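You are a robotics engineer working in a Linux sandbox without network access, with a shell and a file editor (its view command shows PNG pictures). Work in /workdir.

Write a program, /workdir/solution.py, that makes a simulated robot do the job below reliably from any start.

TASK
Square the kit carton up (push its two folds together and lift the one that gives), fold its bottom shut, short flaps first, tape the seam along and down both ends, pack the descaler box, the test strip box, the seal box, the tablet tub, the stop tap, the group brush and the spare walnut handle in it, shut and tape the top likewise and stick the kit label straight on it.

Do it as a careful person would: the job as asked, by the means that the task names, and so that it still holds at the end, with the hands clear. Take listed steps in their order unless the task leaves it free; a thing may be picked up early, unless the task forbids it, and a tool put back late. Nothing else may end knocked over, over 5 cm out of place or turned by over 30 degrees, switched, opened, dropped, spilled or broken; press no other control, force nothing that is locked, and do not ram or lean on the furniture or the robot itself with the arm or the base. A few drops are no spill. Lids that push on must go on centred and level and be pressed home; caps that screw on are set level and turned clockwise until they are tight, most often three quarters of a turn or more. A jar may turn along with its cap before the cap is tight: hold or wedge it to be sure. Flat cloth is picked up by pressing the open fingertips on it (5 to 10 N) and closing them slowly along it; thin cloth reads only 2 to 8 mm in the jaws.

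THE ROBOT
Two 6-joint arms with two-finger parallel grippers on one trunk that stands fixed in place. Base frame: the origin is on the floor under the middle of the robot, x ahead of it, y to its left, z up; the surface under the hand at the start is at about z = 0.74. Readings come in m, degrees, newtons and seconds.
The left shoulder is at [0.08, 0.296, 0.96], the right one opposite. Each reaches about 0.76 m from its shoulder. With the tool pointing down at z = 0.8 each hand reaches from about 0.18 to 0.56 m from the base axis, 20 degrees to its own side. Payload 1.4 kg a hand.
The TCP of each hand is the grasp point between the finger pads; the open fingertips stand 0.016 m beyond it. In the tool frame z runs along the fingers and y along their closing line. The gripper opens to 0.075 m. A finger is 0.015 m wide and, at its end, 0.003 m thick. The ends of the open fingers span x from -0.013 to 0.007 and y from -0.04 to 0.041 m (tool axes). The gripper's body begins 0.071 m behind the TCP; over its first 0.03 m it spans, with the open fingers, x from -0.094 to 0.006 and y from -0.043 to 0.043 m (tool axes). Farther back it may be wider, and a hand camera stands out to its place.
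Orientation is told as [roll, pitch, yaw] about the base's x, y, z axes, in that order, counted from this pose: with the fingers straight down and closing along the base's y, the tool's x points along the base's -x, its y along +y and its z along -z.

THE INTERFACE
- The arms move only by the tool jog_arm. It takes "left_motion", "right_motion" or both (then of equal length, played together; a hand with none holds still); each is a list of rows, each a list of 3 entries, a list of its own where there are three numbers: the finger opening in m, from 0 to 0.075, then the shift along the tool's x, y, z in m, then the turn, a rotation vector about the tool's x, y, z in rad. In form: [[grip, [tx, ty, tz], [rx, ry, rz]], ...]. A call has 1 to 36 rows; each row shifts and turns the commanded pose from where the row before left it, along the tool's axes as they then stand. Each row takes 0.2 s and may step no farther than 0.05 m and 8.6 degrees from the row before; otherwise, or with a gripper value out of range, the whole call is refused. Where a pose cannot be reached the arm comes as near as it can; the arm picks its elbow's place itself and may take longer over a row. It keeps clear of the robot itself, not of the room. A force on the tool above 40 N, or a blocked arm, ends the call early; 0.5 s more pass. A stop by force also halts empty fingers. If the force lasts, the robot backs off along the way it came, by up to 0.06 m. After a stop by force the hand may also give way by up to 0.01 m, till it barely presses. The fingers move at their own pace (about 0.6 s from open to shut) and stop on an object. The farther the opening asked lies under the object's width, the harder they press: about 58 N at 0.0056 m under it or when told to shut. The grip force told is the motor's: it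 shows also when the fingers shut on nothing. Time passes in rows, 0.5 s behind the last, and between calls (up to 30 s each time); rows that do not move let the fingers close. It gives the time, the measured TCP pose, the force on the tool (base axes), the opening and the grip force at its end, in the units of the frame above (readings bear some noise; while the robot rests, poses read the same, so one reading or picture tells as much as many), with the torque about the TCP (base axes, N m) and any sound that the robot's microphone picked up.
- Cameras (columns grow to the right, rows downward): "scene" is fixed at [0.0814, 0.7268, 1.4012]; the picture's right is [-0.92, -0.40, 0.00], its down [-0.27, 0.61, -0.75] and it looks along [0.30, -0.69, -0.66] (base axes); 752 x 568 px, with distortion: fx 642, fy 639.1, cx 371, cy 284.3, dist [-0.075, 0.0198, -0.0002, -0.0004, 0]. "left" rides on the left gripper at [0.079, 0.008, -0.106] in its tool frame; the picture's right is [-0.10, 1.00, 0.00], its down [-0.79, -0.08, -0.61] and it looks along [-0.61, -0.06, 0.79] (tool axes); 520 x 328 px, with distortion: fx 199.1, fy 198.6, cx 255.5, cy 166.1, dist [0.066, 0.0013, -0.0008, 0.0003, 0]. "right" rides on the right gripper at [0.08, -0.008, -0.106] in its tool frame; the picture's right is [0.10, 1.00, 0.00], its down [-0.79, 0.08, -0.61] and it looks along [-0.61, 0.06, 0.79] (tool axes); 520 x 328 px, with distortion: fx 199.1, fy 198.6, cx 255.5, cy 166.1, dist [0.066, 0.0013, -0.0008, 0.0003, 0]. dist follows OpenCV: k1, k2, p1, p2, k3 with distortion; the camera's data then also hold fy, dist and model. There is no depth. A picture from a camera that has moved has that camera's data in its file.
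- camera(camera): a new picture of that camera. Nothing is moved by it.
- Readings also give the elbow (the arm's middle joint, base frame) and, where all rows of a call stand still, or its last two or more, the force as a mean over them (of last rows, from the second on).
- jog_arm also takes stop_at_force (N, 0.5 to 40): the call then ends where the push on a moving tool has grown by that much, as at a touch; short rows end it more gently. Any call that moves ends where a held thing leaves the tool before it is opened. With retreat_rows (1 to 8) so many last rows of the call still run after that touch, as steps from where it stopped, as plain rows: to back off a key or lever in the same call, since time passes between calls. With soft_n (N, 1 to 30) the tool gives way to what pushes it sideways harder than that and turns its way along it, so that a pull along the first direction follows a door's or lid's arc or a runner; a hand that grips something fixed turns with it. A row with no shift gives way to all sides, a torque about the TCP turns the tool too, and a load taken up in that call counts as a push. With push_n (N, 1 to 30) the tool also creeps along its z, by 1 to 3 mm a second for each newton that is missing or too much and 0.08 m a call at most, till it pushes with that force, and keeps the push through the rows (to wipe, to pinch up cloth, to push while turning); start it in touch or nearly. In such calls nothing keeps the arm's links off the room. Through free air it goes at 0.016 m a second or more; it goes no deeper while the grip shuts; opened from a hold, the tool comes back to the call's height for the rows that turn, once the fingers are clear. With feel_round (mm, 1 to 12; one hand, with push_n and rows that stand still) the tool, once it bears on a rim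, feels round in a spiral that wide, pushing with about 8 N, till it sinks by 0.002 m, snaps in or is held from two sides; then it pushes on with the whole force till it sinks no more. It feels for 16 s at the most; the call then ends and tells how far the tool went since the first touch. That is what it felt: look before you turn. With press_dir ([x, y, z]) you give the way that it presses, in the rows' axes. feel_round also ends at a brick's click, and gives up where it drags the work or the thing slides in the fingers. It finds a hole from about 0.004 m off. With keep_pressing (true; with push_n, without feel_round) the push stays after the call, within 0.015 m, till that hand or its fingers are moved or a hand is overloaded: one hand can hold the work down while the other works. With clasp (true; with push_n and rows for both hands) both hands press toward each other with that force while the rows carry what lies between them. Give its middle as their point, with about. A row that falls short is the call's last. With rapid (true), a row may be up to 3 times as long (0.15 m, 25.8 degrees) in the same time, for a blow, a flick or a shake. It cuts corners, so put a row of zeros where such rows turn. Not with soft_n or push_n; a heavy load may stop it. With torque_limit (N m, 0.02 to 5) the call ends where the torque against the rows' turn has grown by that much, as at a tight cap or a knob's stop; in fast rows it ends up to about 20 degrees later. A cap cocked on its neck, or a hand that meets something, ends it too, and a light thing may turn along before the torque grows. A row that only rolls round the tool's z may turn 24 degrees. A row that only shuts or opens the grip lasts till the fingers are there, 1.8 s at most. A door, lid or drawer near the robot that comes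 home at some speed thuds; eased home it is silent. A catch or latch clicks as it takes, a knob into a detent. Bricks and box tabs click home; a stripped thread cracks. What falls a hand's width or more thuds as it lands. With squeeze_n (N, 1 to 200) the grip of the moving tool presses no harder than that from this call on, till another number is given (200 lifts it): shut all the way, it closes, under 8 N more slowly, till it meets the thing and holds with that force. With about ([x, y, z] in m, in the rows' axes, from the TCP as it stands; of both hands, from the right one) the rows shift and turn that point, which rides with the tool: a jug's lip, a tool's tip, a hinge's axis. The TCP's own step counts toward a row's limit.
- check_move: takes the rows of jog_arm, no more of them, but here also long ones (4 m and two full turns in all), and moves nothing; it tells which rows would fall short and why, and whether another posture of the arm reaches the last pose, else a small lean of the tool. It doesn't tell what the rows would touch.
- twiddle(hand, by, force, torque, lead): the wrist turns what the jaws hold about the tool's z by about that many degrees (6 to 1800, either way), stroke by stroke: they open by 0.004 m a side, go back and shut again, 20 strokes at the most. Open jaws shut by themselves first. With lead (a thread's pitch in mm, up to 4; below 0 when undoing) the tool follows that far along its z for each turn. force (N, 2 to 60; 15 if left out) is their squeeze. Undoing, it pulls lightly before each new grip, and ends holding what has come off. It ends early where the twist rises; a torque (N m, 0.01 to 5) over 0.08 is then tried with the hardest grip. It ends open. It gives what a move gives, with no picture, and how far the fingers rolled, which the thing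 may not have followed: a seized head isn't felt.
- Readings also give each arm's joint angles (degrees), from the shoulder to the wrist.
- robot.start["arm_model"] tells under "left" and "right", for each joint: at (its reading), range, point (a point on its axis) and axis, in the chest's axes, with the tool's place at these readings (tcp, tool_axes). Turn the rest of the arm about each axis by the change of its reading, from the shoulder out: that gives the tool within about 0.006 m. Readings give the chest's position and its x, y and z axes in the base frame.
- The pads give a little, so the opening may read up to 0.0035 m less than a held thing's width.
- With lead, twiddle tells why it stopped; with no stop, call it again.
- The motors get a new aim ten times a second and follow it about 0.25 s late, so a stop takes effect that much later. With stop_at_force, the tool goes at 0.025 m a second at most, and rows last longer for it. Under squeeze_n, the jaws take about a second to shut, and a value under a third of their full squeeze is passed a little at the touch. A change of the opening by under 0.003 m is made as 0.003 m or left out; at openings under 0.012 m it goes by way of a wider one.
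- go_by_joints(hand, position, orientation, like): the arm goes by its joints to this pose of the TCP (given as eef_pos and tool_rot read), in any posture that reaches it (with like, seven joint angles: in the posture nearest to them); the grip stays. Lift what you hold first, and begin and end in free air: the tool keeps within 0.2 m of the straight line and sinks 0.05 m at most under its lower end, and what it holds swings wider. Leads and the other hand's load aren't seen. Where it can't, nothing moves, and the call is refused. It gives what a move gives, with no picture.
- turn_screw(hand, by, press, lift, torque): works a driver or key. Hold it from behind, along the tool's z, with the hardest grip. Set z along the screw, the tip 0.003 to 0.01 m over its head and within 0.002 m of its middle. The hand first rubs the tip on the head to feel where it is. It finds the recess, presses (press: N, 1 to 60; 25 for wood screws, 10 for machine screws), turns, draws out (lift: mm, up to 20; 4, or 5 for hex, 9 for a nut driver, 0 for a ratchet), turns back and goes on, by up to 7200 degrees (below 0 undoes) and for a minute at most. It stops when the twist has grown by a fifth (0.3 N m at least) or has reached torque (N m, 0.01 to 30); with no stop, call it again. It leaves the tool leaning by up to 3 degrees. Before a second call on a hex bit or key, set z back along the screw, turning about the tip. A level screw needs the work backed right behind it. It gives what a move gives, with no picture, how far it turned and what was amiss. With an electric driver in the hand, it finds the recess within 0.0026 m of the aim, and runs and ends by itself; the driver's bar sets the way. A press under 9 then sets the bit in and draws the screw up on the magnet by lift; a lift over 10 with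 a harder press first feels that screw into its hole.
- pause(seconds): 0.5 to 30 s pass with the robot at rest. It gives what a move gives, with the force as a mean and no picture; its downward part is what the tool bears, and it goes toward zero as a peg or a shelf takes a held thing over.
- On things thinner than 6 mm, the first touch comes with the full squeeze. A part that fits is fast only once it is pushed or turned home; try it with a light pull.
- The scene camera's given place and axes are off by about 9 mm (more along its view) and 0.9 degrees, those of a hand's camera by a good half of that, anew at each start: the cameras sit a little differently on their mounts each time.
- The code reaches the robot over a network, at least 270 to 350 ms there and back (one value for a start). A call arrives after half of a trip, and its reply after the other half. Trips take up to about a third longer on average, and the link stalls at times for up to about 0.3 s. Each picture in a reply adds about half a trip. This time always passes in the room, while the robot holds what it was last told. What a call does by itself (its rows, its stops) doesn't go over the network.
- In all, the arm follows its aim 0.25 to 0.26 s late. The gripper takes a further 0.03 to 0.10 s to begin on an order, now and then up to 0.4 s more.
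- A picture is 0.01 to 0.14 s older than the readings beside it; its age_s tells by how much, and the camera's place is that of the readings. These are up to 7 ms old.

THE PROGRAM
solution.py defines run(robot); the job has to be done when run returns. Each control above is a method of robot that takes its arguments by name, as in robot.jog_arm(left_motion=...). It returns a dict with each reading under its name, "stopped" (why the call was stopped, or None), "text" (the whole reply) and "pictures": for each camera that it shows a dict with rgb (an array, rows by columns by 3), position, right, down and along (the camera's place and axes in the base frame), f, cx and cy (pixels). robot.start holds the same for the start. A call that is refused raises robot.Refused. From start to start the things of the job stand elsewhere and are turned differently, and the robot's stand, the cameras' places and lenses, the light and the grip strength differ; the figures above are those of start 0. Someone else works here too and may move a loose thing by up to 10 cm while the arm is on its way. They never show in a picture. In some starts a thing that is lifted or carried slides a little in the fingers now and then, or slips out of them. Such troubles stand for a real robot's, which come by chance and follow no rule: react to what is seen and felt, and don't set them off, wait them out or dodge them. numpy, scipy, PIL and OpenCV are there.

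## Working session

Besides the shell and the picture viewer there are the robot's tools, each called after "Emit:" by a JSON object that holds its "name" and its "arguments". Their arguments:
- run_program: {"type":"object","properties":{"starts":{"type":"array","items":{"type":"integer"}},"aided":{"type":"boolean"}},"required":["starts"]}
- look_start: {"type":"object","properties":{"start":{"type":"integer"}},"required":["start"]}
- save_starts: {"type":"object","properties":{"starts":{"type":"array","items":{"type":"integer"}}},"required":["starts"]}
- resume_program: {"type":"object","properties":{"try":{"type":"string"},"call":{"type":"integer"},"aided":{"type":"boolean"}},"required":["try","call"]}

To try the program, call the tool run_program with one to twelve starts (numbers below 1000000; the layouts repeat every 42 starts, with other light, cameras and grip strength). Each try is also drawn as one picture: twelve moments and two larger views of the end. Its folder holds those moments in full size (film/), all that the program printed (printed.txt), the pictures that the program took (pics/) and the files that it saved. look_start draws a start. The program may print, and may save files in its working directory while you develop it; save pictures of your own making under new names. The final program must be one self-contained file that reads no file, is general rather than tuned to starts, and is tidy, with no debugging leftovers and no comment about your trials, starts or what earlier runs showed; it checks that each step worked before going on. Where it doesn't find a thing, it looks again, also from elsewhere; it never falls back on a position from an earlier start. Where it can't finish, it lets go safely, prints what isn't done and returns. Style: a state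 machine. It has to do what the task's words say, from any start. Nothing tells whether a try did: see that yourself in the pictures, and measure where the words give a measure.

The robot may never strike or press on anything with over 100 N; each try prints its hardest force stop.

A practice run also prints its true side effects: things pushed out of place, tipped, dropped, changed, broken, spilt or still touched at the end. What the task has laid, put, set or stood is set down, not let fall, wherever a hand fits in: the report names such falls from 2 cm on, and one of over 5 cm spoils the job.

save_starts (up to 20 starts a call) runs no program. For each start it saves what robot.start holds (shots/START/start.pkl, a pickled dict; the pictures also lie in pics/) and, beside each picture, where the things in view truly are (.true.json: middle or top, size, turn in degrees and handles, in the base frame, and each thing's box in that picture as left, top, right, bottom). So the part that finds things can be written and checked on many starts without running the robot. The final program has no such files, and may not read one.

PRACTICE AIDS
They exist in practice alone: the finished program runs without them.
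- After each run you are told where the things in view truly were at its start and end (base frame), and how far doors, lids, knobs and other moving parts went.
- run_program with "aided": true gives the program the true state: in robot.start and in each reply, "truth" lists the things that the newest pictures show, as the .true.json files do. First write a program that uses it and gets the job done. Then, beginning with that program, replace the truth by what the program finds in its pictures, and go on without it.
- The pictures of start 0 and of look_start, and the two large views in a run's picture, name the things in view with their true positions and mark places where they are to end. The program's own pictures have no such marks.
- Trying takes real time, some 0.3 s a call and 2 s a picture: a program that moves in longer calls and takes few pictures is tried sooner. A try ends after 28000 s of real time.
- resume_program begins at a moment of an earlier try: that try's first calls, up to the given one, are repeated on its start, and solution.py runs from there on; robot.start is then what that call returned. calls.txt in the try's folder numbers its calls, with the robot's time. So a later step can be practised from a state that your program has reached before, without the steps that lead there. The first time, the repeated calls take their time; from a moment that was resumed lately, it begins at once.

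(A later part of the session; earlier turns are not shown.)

```bash
cd /workdir && cat src/job.py
```

```text
# ---------------------------------------------------------------- the job, state by state

class Job(Labeller):
    """Each state does a step, checks it and names the next state."""

    MOST_VISITS = {"pack": 30, "recover": 10, "place_flat": 12, "turn_over": 9, "take_gun": 10, "check_flaps": 12, "face_carton": 10}
    AFTER_TROUBLE = {"loosen": "place_flat", "square": "place_flat", "stand_up": "place_flat",
                     "tape_seam": "check_flaps", "lay_gun": "check_flaps", "stick_label": "take_label"}

    def __init__(self, robot):
        super().__init__(robot)
        self.to_do = ["square the carton", "fold and tape the bottom", "pack the items", "fold and tape the top",
                      "stick the label straight on", "put the tape gun back"]
        self.visits = Counter()
        self.bench = self.keep_out = self.gun_home = self.interrupted = None

    def work(self, state):
        """Runs the states to their end; returns False if one of them has been tried too often."""
        self.visits.clear()
        while state is not None:
            name = state.__name__
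            self.visits[name] += 1
            if self.visits[name] > self.MOST_VISITS.get(name, 6):
                return False
            state = self.step(state)
        return True

    def step(self, state):
        try:
            return state()
        except Exception as trouble:
            print(f"Trouble in {state.__name__}: {trouble}")
            if state != self.recover:
                self.interrupted = state.__name__
            return self.recover

    def done(self, part):
        if part in self.to_do:
            self.to_do.remove(part)
            self.visits.clear()

    # ------------------------------------------------ getting ready

    def survey(self):
        pictures = self.calibrate()
        carton, fit = flat_carton(pictures, self.on_the_table)
        if fit.agreement < 0.8:
            raise Trouble("the carton was not found")
        self.seek(self.leaflet, self.label, self.gun, *self.items, pictures=pictures)
        self.carton = carton
        self.plan_bench()
        return self.clear

    def leeway(self, flat):
        """The room between the flat carton and what stands on the table."""
        return gap_between(flat.block(), (replace(self.label, size=(0.12, 0.118, FEEDER_HEIGHT), offset=0.026 * Y), self.leaflet))

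    def plan_bench(self):
        """Chooses where to square the carton, and marks the parts of the table that the work needs."""
        def paths(flat):
            return {self.left: [pin_pose(flat, 0.03, 0.02), pin_pose(flat, 0.016, 0), stop_pose(flat, 0.018)],
                    self.right: [fork_pose(flat, 2, 0.007)[0].opened(OPEN) + 0.02 * flat.along] + [fork_pose(flat, skew, 0.03)[0] for skew in (60, 125)]}
        places = [Carton(on_table(place), place[2]) for place in
                  product(np.arange(0.39, 0.48, 0.01), np.arange(-0.04, 0.21, 0.02), range(-81, -106, -3))]
        costs = {flat: (abs(flat.at[1]) + abs(flat.at[0] - 0.44)) / 15 + abs(flat.yaw + 92) / 3000
                 + max(0.0, 0.01 - self.ease(self.clasps(replace(flat, skew=90.0)), ["carton", self.gun, *self.items]))
                 for flat in places if self.on_the_table(pin_pose(flat, 0.02, 0).tip) and self.leeway(flat) > 0.012}
        self.bench, _ = self.easiest(costs, paths, costs.get, without=["carton", self.gun, *self.items])
        self.keep_out = [grown(flat.block(), 0.02) for flat in (self.carton, self.detour(), self.bench)]
        self.keep_out += [block(self.bench.at - 0.015 * X, 0, (0.14, 0.84, 0.1)), block(vec(0.39, 0), 0, (0.19, 0.82, 0.1)),
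                          block(vec(0.41, 0), 0, (0.36, 0.4, 0.1))]

    def detour(self):
        """A place short of the bench by way of which the flat carton gets past the label's feeder."""
        def squeeze(via):
            gaps = [self.leeway(flat) for flat in self.carton.way_to(via, self.bench)]
            return np.maximum(0.015 - vec(*gaps), 0).sum() + norm(via.at - self.bench.at) / 50
        return min((replace(self.bench, at=self.bench.at - back * X) for back in np.arange(0, 0.13, 0.03)), key=squeeze)

    def clear(self):
        if self.gun_home is None:
            self.stow_gun()
        self.put_aside(self.keep_out)
        return self.place_flat

    def gun_rests(self):
        """Places out of the way where the tape gun lies ready to be taken up for use."""
        gun, best = self.gun, self.right.arm.base + 0.42 * heading(-45)
        places = sorted(self.free_places(gun, np.arange(0.24, 0.47, 0.02), np.arange(-0.68, -0.45, 0.02), range(20, 71, 10), self.keep_out),
                        key=lambda place: norm((place[0] - best)[:2]) + abs(place[1] - 40) / 300)
        return [place for place in places if self.grasp_ease(self.right, gun, gun_grasp(gun), *place) > 0.02]

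    def plain_gun_grasps(self):
        """Grasps with the camera behind the gun or else over it. Those that lean over its roll hold the handle higher up."""
        gun = self.gun
        ways = [(180, lean, 0.015 + 0.008 * (lean > 0)) for lean in (-15, -5, -25, 8, 13, 18)] + [(0, lean, -0.015) for lean in (6, 18, 28, -10, -25)]
        grasps = [grasp_of(gun, spin, lean, tilt, slide=slide) for tilt in (0, -14, 14) for spin, lean, slide in ways]
        grasps = [replace(grasp, pose=grasp.pose + 0.011 * (grasp.pose.R[0, 2] < 0) * Z, gap=0.06) for grasp in grasps]
        return [grasp for grasp in grasps if self.grasp_ease(self.right, gun, grasp, gun.at, gun.yaw) > 0.005]

    def stow_gun(self):
        if not self.carry(self.right, self.gun, self.gun_rests(), self.plain_gun_grasps):
            raise Trouble("no place for the tape gun")
        self.gun_home = self.gun_home or self.right.taken_from

    # ------------------------------------------------ squaring the carton

    def place_flat(self):
        self.see_carton()
        carton, bench = self.carton, self.bench
        if carton.standing:
            return self.fold_short_flaps
        if carton.skew > 15:
            return self.stand_up if carton.skew > 75 else self.square
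        if carton.near(bench, 0.017, 5):
            return self.loosen
        self.slide(self.detour(), bench)
        return self.place_flat

    def loosen(self):
        if not self.break_open():
            return self.place_flat
        self.carton = replace(self.carton, skew=10.0)
        self.see_carton()
        return self.square

    def square(self):
        self.or_else = [replace(self.carton, skew=skew) for skew in (8.0, 50.0, 92.0)]
        self.push_square()
        self.carton = self.or_else.pop()
        return self.place_flat

    def stand_up(self):
        self.done("square the carton")
        self.roll()
        return self.place_flat

    # ------------------------------------------------ shutting the end that is up

    def fold_short_flaps(self):
        def paths(carton):
            return self.each(lambda hand: [short_pinch(hand, carton, 0.04), short_ready(hand, carton, 0.05)]
                             + [short_push(hand, carton, fold) for fold in (0, 30, 90, 135)]
                             + [astride(hand, carton, depth, 0.06) for depth in (-0.08, 0.0)]
                             + [long_pinch(carton, -1, 0, -0.03) if hand is self.left else parked(hand)])
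        if self.carton.folds[1] == 0:
            squared = self.steer(self.easiest(self.spots(range(-75, -49, 5)), paths, lambda spot: -(spot.yaw + 50) / 1000, without=["carton"])[0])
            self.see_carton()
            if not squared and self.visits["fold_short_flaps"] < 3:
                return self.fold_short_flaps
            self.fold_short()
        return self.crease_short_flaps

    def crease_short_flaps(self):
        self.carton = replace(self.carton, skew=90.0)
        self.see_carton()
        return self.bend_long_flaps if self.crease_short() else self.fold_short_flaps

    def bend_long_flaps(self):
        """Bends the far long flap, then the near one. One that springs right back has met a short flap."""
        def pinches(carton):
            return {self.left: [long_pinch(carton, side, fold, depth) for side in (1, -1) for fold, depth in ((0, -0.03), (50, 0.03), (27, -0.035))]}
        self.see_carton()
        if self.carton.folds[2] < 15:
            spots = self.spots(range(-58, -29, 4))
            self.bend_long(-1, 48, self.easiest(spots, pinches, lambda spot: norm(spot.at - self.carton.at) / 10, without=["carton"])[0])
            self.see_carton()
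        if self.carton.folds[2] < 6:
            return self.crease_short_flaps
        self.bend_long(1, 52, unpressed(self.taping_spot()))
        return self.press_long_flaps

    def press_long_flaps(self):
        self.see_carton()
        return self.check_flaps if self.press_long() else self.press_long_flaps

    def check_flaps(self):
        """Tape holds the long flaps down, or else the carton has to stand well for taping."""
        self.see_carton()
        if min(self.carton.folds) > 70 and self.visits["tape_seam"]:
            self.carton = replace(self.carton, folds=(90.0,) * 4)
            return self.face_carton
        placed = self.carton.near(self.taping_spot(), 0.035, 9)
        return self.take_gun if placed or self.visits["bend_long_flaps"] > 2 else self.bend_long_flaps

    def take_gun(self):
        gun, rests = self.gun, self.gun_rests()
        if self.grasp_ease(self.right, gun, gun_grasp(gun), gun.at, gun.yaw) < 0.008:
            self.stow_gun()
        if not self.take_up(self.right, gun, gun_grasp(gun)):
            return self.take_gun
        self.right.taken_from = rests[0] if rests else self.right.taken_from
        return self.tape_seam

    def tape_seam(self):
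        self.draw_tape()
        return self.lay_gun

    def lay_gun(self):
        self.park(self.left)
        self.set_down(self.right, *self.right.taken_from)
        return self.check_flaps

    def slid_to_best(self, yaw, place, paths):
        """Slides the carton to the spot near this place that suits the poses best, unless it stands about as well."""
        spot, ease = self.easiest(self.spots([yaw]), paths, lambda spot: norm(spot.at - place) / 6, without=["carton"])
        if self.carton.near(spot, 0.035, 12) and self.ease(paths(self.carton), ["carton"]) > min(0.012, ease - 0.008):
            return False
        self.slide(spot)
        self.see_carton()
        return True

    def face_carton(self):
        """Turns the taped carton to face the robot, ready to be turned over or labelled."""
        yaw, paths = (-95, self.labelling) if self.carton.shut else (-90, self.clasps)
        return self.face_carton if self.slid_to_best(yaw, on_table((0.42, 0)), paths) else self.check_tape

    def check_tape(self):
        if self.tape_holds():
            self.done("fold and tape the top" if self.carton.shut else "fold and tape the bottom")
        elif self.visits["tape_seam"] < 3:
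            self.slide(self.taping_spot())
            self.see_carton()
            return self.take_gun
        return self.take_label if self.carton.shut else self.turn_over

    # ------------------------------------------------ packing

    def turn_over(self):
        """Rolls the carton twice, so that it stands on its taped bottom."""
        carton = self.carton
        if carton.standing and carton.shut:
            return self.pack
        if not self.slid_to_best(-90, on_table((0.42 if carton.standing else 0.38, 0)), self.clasps):
            self.roll()
            self.see_carton()
        return self.turn_over

    def pack(self):
        thing = next((thing for name in SLOTS for thing in self.standing_about() if thing.name == name), None)
        if thing is None:
            self.done("pack the items")
            self.see_carton()
            return self.fold_short_flaps
        self.put_in(thing)
        return self.pack

    # ------------------------------------------------ the label

    def take_label(self):
        if self.right.holds:
            return self.stick_label
        self.park(self.left)
        self.look_for(self.right, self.label)
        return self.stick_label if self.peel_label() else self.take_label

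    def stick_label(self):
        self.lay_label()
        return self.rub_label

    def rub_label(self):
        found = self.label_on_top(self.see_carton())
        if found is None:
            return self.take_label
        self.wipe_label(found[0])
        found = self.label_on_top(self.see_carton())
        if found is not None and abs(found[1]) < 6:
            self.done("stick the label straight on")
        return self.return_gun

    # ------------------------------------------------ ending and mending

    def return_gun(self):
        gun = self.gun
        if self.gun_home is not None and (norm(gun.at - self.gun_home[0]) > 0.025 or abs(wrap(gun.yaw - self.gun_home[1])) > 15):
            at, yaw = self.gun_home
            places = [(at + vec(x, y, 0), yaw) for x, y in ((0, 0), (0, -0.015), (0.015, 0), (-0.015, 0), (0, 0.015))]
            if not self.carry(self.right, gun, places, self.plain_gun_grasps):
                self.stow_gun()
            self.look_for(self.right, gun)
            return self.return_gun
        self.done("put the tape gun back")
        return self.withdraw

    def withdraw(self):
        self.park(self.left, self.right)
        return None

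    def free_hands(self):
        """Backs the hands off from what they touch, sets down what they carry and finds what they have lost."""
        for hand in self.hands.values():
            hand.relax()
            if hand.holds and hand.holds[0] is not self.label and not hand.holds[1].filled(hand.gap):
                self.note_loss(hand)
            if not hand.holds:
                self.set_grip(hand, min(hand.gap + 0.02, OPEN))
            if self.room(hand, hand.q)[0] < 0.02:
                self.move(hand, hand.aim.ahead(-0.03) + 0.03 * Z, step=0.01)
        for hand in self.hands.values():
            if hand.holds and hand.holds[0] is not self.label:
                self.make_way(hand)
                self.set_down(hand, *hand.taken_from)
        while self.astray:
            self.look_for(*self.astray[0])
            del self.astray[0]

    def recover(self):
        """After a step has gone wrong, sees how things stand and takes the work up again."""
        self.free_hands()
        if self.carton is not None:
            self.see_carton()
        return getattr(self, self.AFTER_TROUBLE.get(self.interrupted, self.interrupted))

    def give_up(self):
        self.free_hands()
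        return self.return_gun


def run(robot):
    job = Job(robot)
    if not job.work(job.survey):
        job.work(job.give_up)
    if job.to_do:
        print("Not done: " + ", ".join(job.to_do))
```

```bash
cd /workdir && cat tmp/ins.py tmp/tt.py; python3 tmp/ins.py 088 089 | cut -c1-200 | head -50; cat src/dev.py
```

```text
import re,glob,sys,numpy as np,collections
D=collections.defaultdict(list)
for f in sorted(sum((glob.glob(f'/workdir/runs/{r}_start*/log.txt') for r in sys.argv[1:]),[])):
    L=open(f).read().split('\n')
    for k,l in enumerate(L):
        m=re.match(r"(\d+) inside (.{10}) \('(-?\d+) (-?\d+) (-?\d+)', (-?\d+), (\d+)\)",l)
        if m:
            g=re.search(r'let go .*off\[\s*(-?\d+)\s+(-?\d+)\s+(-?\d+)',L[k-1])
            D[m.group(2)].append([int(x) for x in m.groups()[2:]]+[int(g.group(3)) if g else 0])
for n,v in D.items():
    v=np.array(v);print(n,'u',v[:,0].min(),v[:,0].max(),'| w',sorted(v[:,1].tolist()),'| z',v[:,2].min(),v[:,2].max(),'tilt',v[:,4].max(),'up',sorted(v[:,5].tolist())[-6:], 'yaw',sorted(v[:,3].tolist())[::len(v)-1])
exec(open('/workdir/lib.py').read())
run,a,b,name=sys.argv[1],int(sys.argv[2]),int(sys.argv[3]),sys.argv[4];h=sys.argv[5] if len(sys.argv)>5 else 'left'
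last=None
for r in recs('/workdir/runs/'+run):
    if a<=r['n']<=b:
        t=next((t for t in r.get('truth',[]) if t['name']==name),None);L=r['state'][h]
        k=t and ((vec(*t['centre'])*1000).round().astype(int).tolist(),t['yaw'],t['tilt'])
        s=f"{(L[0]*1000).round().astype(int)} off{((L[0]-L[2])*1000).round().astype(int)} g{r[h+'_finger_gap']*1000:.0f} {k} {r.get('heard') or ''} {(r['stopped'] or '')[:50]}"
        if s!=last: print(r['n'],s)
        last=s
scaler box u -1 13 | w [-52, -50, -49, -49, -48, -48, -48, -47, -47, -47, -47, -46, -46, -45, -45, -45, -45, -45, -45, -45, -43, -42, -39] | z 24 24 tilt 0 up [5, 5, 8, 9, 12, 15] yaw [-2, 1]
 strip box u -3 4 | w [55, 55, 57, 57, 57, 58, 58, 58, 59, 60, 60, 60, 60, 60, 61, 61, 61, 61, 62, 62, 62, 62, 64] | z 16 18 tilt 3 up [0, 0, 4, 5, 6, 8] yaw [-1, 2]
nut handle u -16 11 | w [19, 20, 20, 21, 21, 22, 22, 22, 22, 22, 24, 24, 25, 25, 25, 25, 25, 26, 27, 27, 28, 28, 30] | z 20 20 tilt 179 up [10, 10, 10, 10, 12, 12] yaw [-2, 1]
roup brush u -17 15 | w [-12, -11, -10, -9, -8, -8, -7, -7, -7, -6, -6, -5, -5, -5, -4, -4, -4, -4, -3, -3, -2, -2, -1] | z 22 22 tilt 0 up [27, 27, 27, 29, 30, 31] yaw [-2, 5]
tablet tub u -3 4 | w [-47, -45, -44, -42, -42, -42, -42, -42, -42, -42, -42, -41, -41, -41, -40, -40, -40, -40, -40, -40, -40, -39] | z 59 61 tilt 3 up [0, 0, 0, 0, 0, 6] yaw [-89, 87]


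import builtins, sys, pickle, os, traceback, time
_log = open("log.txt", "w", buffering=1)
def print(*a, **k):
    builtins.print(*a, **k, file=_log)
np.set_printoptions(suppress=True,linewidth=200,precision=4)
def start_no(): return int(os.path.basename(os.getcwd()).split('start')[-1].split('_')[0])
TRUTH={};FRESH=set();NCALL=[0]
def show(rig,tag="",*hands):
    s=f"{NCALL[0]} {rig.reply['time_s']:.0f}s {tag}"
    for h in hands:
        P=h.pose;s+=f" | {h.name[0]} {P.p.round(3)} off{((P.p-h.aim.p)*1000).round(0).astype(int)} {angle_between(P.R,h.aim.R):.0f}d g{h.gap*1000:.0f}"
    print(s,rig.heard.strip(),parts());rig.heard=""
def theta():
    w=[TRUTH[n]['now'] if 'back' not in n else 180-TRUTH[n]['now'] for n in FRESH if n.endswith(' wall')]
    return w[0] if w else None
def parts():
    T=TRUTH;s=""
    if 'kit carton' in FRESH: t=T['kit carton'];s+=f"y{t['yaw']:.0f} t{t['tilt']:.0f} "
    if theta() is not None: s+=f"th={theta():.0f} "
    for n in sorted(FRESH):
        if 'flap' in n and abs(T[n]['now'])>=2: s+="".join(w[0] for w in n.split()[2:4])+f"={T[n]['now']:.0f} "
    return s
_rec=open("rec.pkl","wb");_take=Rig.take
def _dtake(self,reply):
    NCALL[0]+=1
    if 'truth' in reply: FRESH.clear();FRESH.update(t['name'] for t in reply['truth']);TRUTH.update({t['name']:t for t in reply['truth']})
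    if 'out of reach' in reply['text']: print('!!',[l[:150] for l in reply['text'].split('\n') if 'out of reach' in l])
    r=_take(self,reply)
    pickle.dump(dict(n=NCALL[0],state={h.name:(h.pose.p,h.pose.R,h.aim.p,h.aim.R,h.torque) for h in self.hands.values()},**{k:v for k,v in reply.items() if k not in('pictures','text')}),_rec);_rec.flush()
    return r
Rig.take=_dtake
_play=Rig.play
def _dplay(self,paths,**o):
    for h,P in paths.items():
        k=[h.arm.reach(p) for p in P];i=int(np.argmin(k))
        if k[i]<-4: print('!! reach',NCALL[0],h.name,i,len(P),round(k[i],1),P[i].p.round(3),None if k[i]==-50 else h.arm.inverse(P[i]).round())
    return _play(self,paths,**o)
Rig.play=_dplay
def dump_pictures(pics,name):
    pickle.dump([dict(p.__dict__) for p in pics],open(name,'wb'))
import types as _t
_M=sys.modules['sol']=_t.ModuleType('sol')
for _n,_c in list(globals().items()):
    if isinstance(_c,type) and _c.__module__==__name__: _c.__module__='sol';setattr(_M,_n,_c)
TN={'tape gun':'blue tape gun','label':'kit label'}
def thing_err(t):
    g=TRUTH.get(TN.get(t.name,t.name))
    if not g or t.at is None: return '?'
    e=(t.at-vec(*(g.get('handles') or [g['centre']])[0]))[:2]*1000
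    return f"{e[0]:.0f},{e[1]:.0f},{wrap(t.yaw-g['yaw'],180)*(len(t.yaws)>1):.0f}"+(f" TILT{g['tilt']}" if g['tilt']>8 else '')
def carton_err(c):
    W=np.array([p[0] for p in c.panels()[::3]]);E=[]
    for n in ('kit carton','kit carton left wall','kit carton right wall','kit carton back wall'):
        if n in FRESH: d=W-TRUTH[n]['centre'];E.append(d[norm(d).argmin()]*1000)
    return f"{I(c.at[:2])} y{c.yaw:.0f} s{c.skew:.0f} f{c.folds[0]:.0f}/{c.folds[2]:.0f} err {np.mean(E,0).round().astype(int)} max {norm(E).max():.0f}" if E else f'{c.values} ?'
def _wrap(cls,name,after):
    f=getattr(cls,name)
    def g(self,*a,**k):
        r=f(self,*a,**k);after(self,r,*a,**k);return r
    g.__name__=name;setattr(cls,name,g)
_fitted=Carton.fitted;LASTFIT=[[],0]
def _dfit(self,pictures):
    r=_fitted(self,pictures);LASTFIT[0]=pictures;r[0].__dict__['q']=r[1].agreement;return r
Carton.fitted=_dfit
_see=Watcher.see_carton
def _dsee(self):
    ex=[self.carton,*self.or_else];D=lambda c:{k:v for k,v in c.__dict__.items() if k!='q'}
    try: return _see(self)
    finally:
        print(f"{NCALL[0]} SEE q{self.carton.__dict__.get('q',0):.2f} n{len(LASTFIT[0])}",carton_err(self.carton),parts())
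        pickle.dump(dict(pics=[dict(p.__dict__,trust=np.float16(p.trust)) for p in LASTFIT[0]],expected=[D(c) for c in ex],got=D(self.carton),truth={n:TRUTH[n] for n in FRESH}),open(f'see_{NCALL[0]}.pkl','wb'))
Watcher.see_carton=_dsee
FITS=[Fit(0)]
_wrap(Thing,'fit',lambda s,r,*a:FITS.append(r))
def lastq():
    f=max(FITS,key=lambda f:f.agreement*min(f.views,1));FITS[:]=[Fit(0)];return f'q{f.agreement:.2f} v{f.views:.1f}'
def _spot(self,r,t,pics,*a):
    q=lastq()
    if len(pics)<=10 or not r:
        print(f"{NCALL[0]} spot {t.name[-10:]} {r} {q} {thing_err(t)}")
        if len(pics)<=10: pickle.dump(dict(pics=[dict(p.__dict__) for p in pics],name=t.name,truth={n:TRUTH[n] for n in FRESH}),open(f'spot_{NCALL[0]}.pkl','wb'))
_wrap(Watcher,'spot',_spot)
_wrap(Carrier,'take_up',lambda s,r,h,t,g:print(f"{NCALL[0]} took {r} {h.name[0]} z{g.pose.R[:,2].round(1)} tw{g.twist:.0f} gap{h.gap*1000:.0f}"))
_sd=Carrier.set_down
def _dsd(self,h,*a):
    t=h.holds[0];_sd(self,h,*a);print(f"{NCALL[0]} set {t.at[:2].round(2)} {thing_err(t)}",self.heard.strip());self.heard=''
Carrier.set_down=_dsd
for _n in 'slide break_open push_square roll steer fold_short crease_short bend_long press_long'.split():
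    _wrap(Folder,_n,lambda s,r,*a,_n=_n,**k:show(s,_n))
def snapshot(job,state):
    d={k:v for k,v in job.__dict__.items() if k not in('robot','reply','step')}
    pickle.dump((d,state,NCALL[0],dict(TRUTH)),open(f'state_{NCALL[0]}_{state}.pkl','wb'))
def drive(robot,stop=None,resume=None,first=None,limit=150,troubles=7):
    job=Job(robot);state=job.survey
    if resume:
        if isinstance(resume,dict): resume=resume[start_no()]
        import glob
        d,name,NCALL[0],T=pickle.load(open(sorted(glob.glob('/workdir/runs/%s_start%d/state_%d_*.pkl'%(resume[0],start_no(),resume[1])),key=os.path.getmtime)[-1],'rb'));TRUTH.update(T)
        for new,old in zip([job.gun,job.label,job.leaflet]+job.items,[d['gun'],d['label'],d['leaflet']]+d['items']):
            old.__dict__.update({k:v for k,v in new.__dict__.items() if k not in('at','yaw')})
        d.pop('troubles',0);d.pop('fit',0);d.pop('tape_votes',0)
        if 'or_else' not in d: d.pop('to_do')
        job.__dict__.update(d)
        for h in job.hands.values():
            if h.holds and h.holds[1]: h.holds[1].__dict__.setdefault('width',h.holds[0].width)
        name={'check_tape':'check_flaps'}.get(name,name) if resume[0]<='085' else name
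        state=getattr(job,first or (resume[2] if len(resume)>2 else name))
        for h in job.hands.values(): h.__dict__.setdefault('unsure',False)
    count=[0,0]
    def step(state):
        print(f"== {NCALL[0]} {job.reply['time_s']:.0f}s {state.__name__}");snapshot(job,state.__name__)
        count[0]+=1;count[1]+=state.__name__=='recover'
        if state.__name__==stop or count[0]>limit or count[1]>troubles: return None
        def traced():
            try: return state()
            except (Trouble,robot.Refused): raise
            except Exception: print(traceback.format_exc()[-700:]);raise
        traced.__name__=state.__name__
        was=job.interrupted;nxt=Job.step(job,traced)
        if state==job.recover: job.interrupted=was
        if state.__name__=='survey' and job.bench: print('edges',job.edges,'bench',job.bench.values[:3],carton_err(job.carton),[thing_err(t) for t in job.standing_about()])
        return nxt
    job.step=step
    if not job.work(state): print('GIVE UP');job.work(job.give_up)
    print('to do',job.to_do)
    return job
_wrap(Folder,'pin_down',lambda s,r,o,h:print(f'{NCALL[0]} pin {o:.3f} h{r*1000:.1f} off',((s.left.pose.p-s.left.aim.p)*1000).round().astype(int)))


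def true_roller(rig):
    g=TRUTH.get('blue tape gun')
    if 'blue tape gun' not in FRESH or not g.get('handles'): return None
    G=rig.right.pose.R@rig.right.holds[1].pose.R.T;hp=vec(*g['handles'][0]);a=unit(G@vec(0.0937,0.0177,0));b=unit(vec(*g['centre'])-hp)
    return hp+Rot.from_rotvec(np.cross(a,b)).as_matrix()@G@(ROLLER*[1,1,0])
I=lambda v:' '.join(f'{x*1000:.0f}' for x in v)
_slog=open('stroke.txt','w',buffering=1)
def _stroke(s,r,along,up,pitch,push=0,down=0,pressing=None):
    print=lambda *a:builtins.print(*a,file=_slog)
    t=true_roller(s.rig);t='' if t is None else 'true '+I(seam_axes(s.carton)@(t-s.carton.top))
    w=TRUTH.get('kit carton') if 'kit carton' in FRESH else None
    c=I(seam_axes(s.carton)@(vec(*w['centre'])-s.carton.panels()[0][0])) if w and norm(vec(*w['centre'])-s.carton.panels()[0][0])<.08 else I(seam_axes(s.carton)@(vec(*w['centre'])-s.carton.panels()[6][0])) if w else ''
    print(NCALL[0],f"[{I((along,up))}] a{pitch:.0f} H{push:.0f} V{down:.0f} at {I(r)} {t} g{s.rig.right.gap*1000:.0f} C {c}",s.rig.reply.get('heard') or '')
_wrap(Stroke,'to',_stroke)
def look_ends(job):
    if "DRY" in globals(): return
    c=job.carton
    for h in job.hands.values():
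        if h.holds: continue
        P=[view_of(c.top-h.arm.side*0.1*c.along-0.02*Z,d,c.yaw+(0 if h.name=='left' else 180)+a,e,dip=26) for d in(.2,.16) for a in(0,-20,20,-40,40) for e in(40,50,30,60)]
        p,_=job.easiest(range(len(P)),lambda k:{h:[P[k]]},lambda k:k/2000,gap=OPEN);job.swing(h,P[p].opened(OPEN));job.pause(.5)
        cv2.imwrite(f'end_{NCALL[0]}_{h.name}.png',job.picture(h).rgb[::-1,::-1,::-1]);job.park(h)

def _confirm(t,r,p):
    print(f"{NCALL[0]} conf {t.name[-10:]} {r} {lastq()} {thing_err(t)}")
    if not r: pickle.dump(dict(pics=[dict(q.__dict__) for q in p],name=t.name,at=(t.at,t.yaw),truth={n:TRUTH[n] for n in FRESH}),open(f'conf_{NCALL[0]}.pkl','wb'))
_wrap(Thing,'confirm',_confirm)
_li=Packer.lower_in
def _dli(s,way):
    t,g=s.left.holds;_li(s,way);c=s.carton;A=np.array([c.along,c.across,Z]);T=TRUTH.get(t.name)
    print(NCALL[0],'inside',t.name[-10:],(I(A@(vec(*T['centre'])-c.at)),round(wrap(T['yaw']-c.yaw,180)),T['tilt']) if t.name in FRESH else '?',s.heard.strip());s.heard=''
Packer.lower_in=_dli
_lg=Carrier.let_go
def _dlg(s,h,gap):
    if h.holds and norm(h.pose.p-h.aim.p)>0.006: show(s,'let go',h)
    _lg(s,h,gap)
Carrier.let_go=_dlg
def _label(s,tag):
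    g=TRUTH.get('kit label');c=s.carton
    if g: print(NCALL[0],tag,I(np.array([c.along,c.across,Z])@(vec(*g['centre'])-c.top)),g['yaw'],g['foot_top_z'],parts()[:12])
for _n in 'peel_label lay_label wipe_label'.split(): _wrap(Labeller,_n,lambda s,r,*a,_n=_n:_label(s,_n))
_wrap(Labeller,'label_on_top',lambda s,r,p:print(NCALL[0],'label seen',r and (I(np.array([s.carton.along,s.carton.across])@(r[0]-s.carton.top)),round(r[1],1))))
VOTES=[];_ts=tape_shows
def tape_shows(pictures,*a):
    r=_ts(pictures,*a);VOTES.append(r);LASTFIT[0]=pictures;return r
def _th(s,r):
    print(NCALL[0],'tape',r,[''.join('.T'[int(v)] for v in V) for V in VOTES[-3:]],parts());P=LASTFIT[0]
    pickle.dump(dict(pics=[dict(p.__dict__) for p in P],expected=[],got=s.carton.__dict__,truth={n:TRUTH[n] for n in FRESH}),open(f'tape_{NCALL[0]}.pkl','wb'))
    cv2.imwrite(f'end_{NCALL[0]}.png',np.hstack([p.rgb[::-1,::-1,::-1] for p in P[:-1]] or [P[0].rgb]))
if 'DRY' not in globals(): _wrap(Taper,'tape_holds',_th)

_wrap(Rig,'anchor',lambda s,r,h:show(s,'ANCHOR',h))
_tu=Carrier.take_up
def _dtu(s,h,t,g):
    print(f"{NCALL[0]} take {t.name[-10:]} {h.name[0]} at{t.at[:2].round(2)} el{h.arm.solve(g.at(*g.seat(t)))[2]:.0f} w{g.width*1000:.0f} lean{np.degrees(np.arcsin(g.pose.R[2,0])):.0f} tilt{np.degrees(np.arcsin(g.pose.R[2,1])):.0f}")
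    return _tu(s,h,t,g)
Carrier.take_up=_dtu
_sg=Rig.set_grip
def _dsg(s,h,gap,**o):
    _sg(s,h,gap,**o)
    if gap==0 and 'squeeze_n' in o: show(s,'shut',h)
Rig.set_grip=_dsg
```

```bash
cd /workdir && for s in 42 54 88 90 49; do grep -B4 'inside scaler' runs/089_start$s/log.txt | cut -c1-170; done; grep -h -B1 '== .* pack$' runs/089_start*/log.txt | grep -B0 SEE | cut -c1-120; for s in 42 54 88 90 49; do grep -B3 -m1 '== .* pack$' runs/089_start$s/log.txt | grep SEE| cut -c1-150; done
```

```text
589 take scaler box l at[0.47 0.47] el81 w48 lean-4 tilt0
593 conf scaler box True q0.61 v1.0 -3,1,1
597 1102s shut | l [0.468 0.467 0.77 ] off[ 0  0 -2] 0d g48  y-89 t90 th=90 rb=90 
599 took True l z[-0.1  0.  -1. ] tw0 gap48
608 inside scaler box ('3 -45 24', -2, 0) 
584 conf scaler box True q0.69 v1.0 1,-0,-0
589 1054s shut | l [0.289 0.575 0.773] off[0 1 1] 0d g48  y-89 t90 th=89 rb=90 
591 took True l z[-0.1  0.  -1. ] tw0 gap48
598 1073s let go | l [ 0.336 -0.005  0.794] off[ 4 -3  8] 2d g48  y-89 t90 th=89 rb=90 
601 inside scaler box ('6 -46 24', -2, 0) 
532 take scaler box l at[0.53 0.4 ] el67 w48 lean1 tilt0
536 conf scaler box True q0.59 v1.0 -3,0,0
541 1016s shut | l [0.53  0.393 0.771] off[ 1  0 -1] 0d g47  y-90 t90 th=89 lb=90 
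543 took True l z[ 0.  0. -1.] tw0 gap47
550 inside scaler box ('2 -49 24', -2, 0) 
564 take scaler box l at[0.32 0.34] el132 w48 lean-4 tilt0
567 conf scaler box True q0.56 v1.0 -5,2,1
571 1046s shut | l [0.317 0.335 0.77 ] off[-1  0 -2] 0d g48  y-91 t90 th=88 lb=90 
573 took True l z[-0.1  0.  -1. ] tw0 gap48
581 inside scaler box ('3 -47 24', -2, 0) 
554 conf scaler box True q0.53 v1.0 -2,1,0
558 1042s shut | l [0.243 0.319 0.771] off[-2 -2 -1] 1d g47  y-91 t90 th=88 bb=90 lb=90 
560 took True l z[ 0.  0. -1.] tw0 gap47
567 1061s let go | l [ 0.336 -0.012  0.801] off[  9 -11  15] 4d g47  y-91 t89 th=88 bb=90 lb=90 rb=90 
570 inside scaler box ('13 -39 24', 0, 0) 
700 SEE q0.91 n3 372 0 y-90 s90 f0/0 err [0 0 1] max 2 y-90 t90 th=89 rb=90 
--
736 SEE q0.91 n3 372 1 y-90 s90 f0/0 err [0 1 1] max 3 y-90 t90 th=89 rb=90 
--
744 SEE q0.91 n3 372 -1 y-90 s90 f0/0 err [ 0 -1  1] max 2 y-90 t90 th=89 rb=90 
--
752 SEE q0.91 n3 372 -1 y-90 s90 f0/0 err [ 0 -1  1] max 2 y-90 t90 th=89 lb=90 
--
760 SEE q0.90 n3 372 -0 y-90 s90 f0/0 err [0 0 1] max 2 y-90 t90 th=89 lb=90 
--
768 SEE q0.91 n3 372 -0 y-89 s90 f0/0 err [0 0 1] max 3 y-90 t90 th=89 rb=90 
589 SEE q0.88 n3 372 2 y-88 s90 f0/0 err [0 3 1] max 3 y-89 t90 th=90 lb=90 
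580 SEE q0.93 n3 376 -1 y-88 s90 f0/0 err [ 2 -1  1] max 3 y-89 t90 th=89 rb=90 
532 SEE q0.91 n3 389 -1 y-90 s90 f0/0 err [-2 -1  1] max 4 y-90 t90 th=89 rb=90 
548 SEE q0.88 n3 392 -2 y-92 s90 f0/0 err [ 0 -2  1] max 6 y-91 t90 th=88 
550 SEE q0.91 n3 371 -2 y-91 s90 f0/0 err [ 0 -2  1] max 5 y-91 t90 th=88 rb=90 
```

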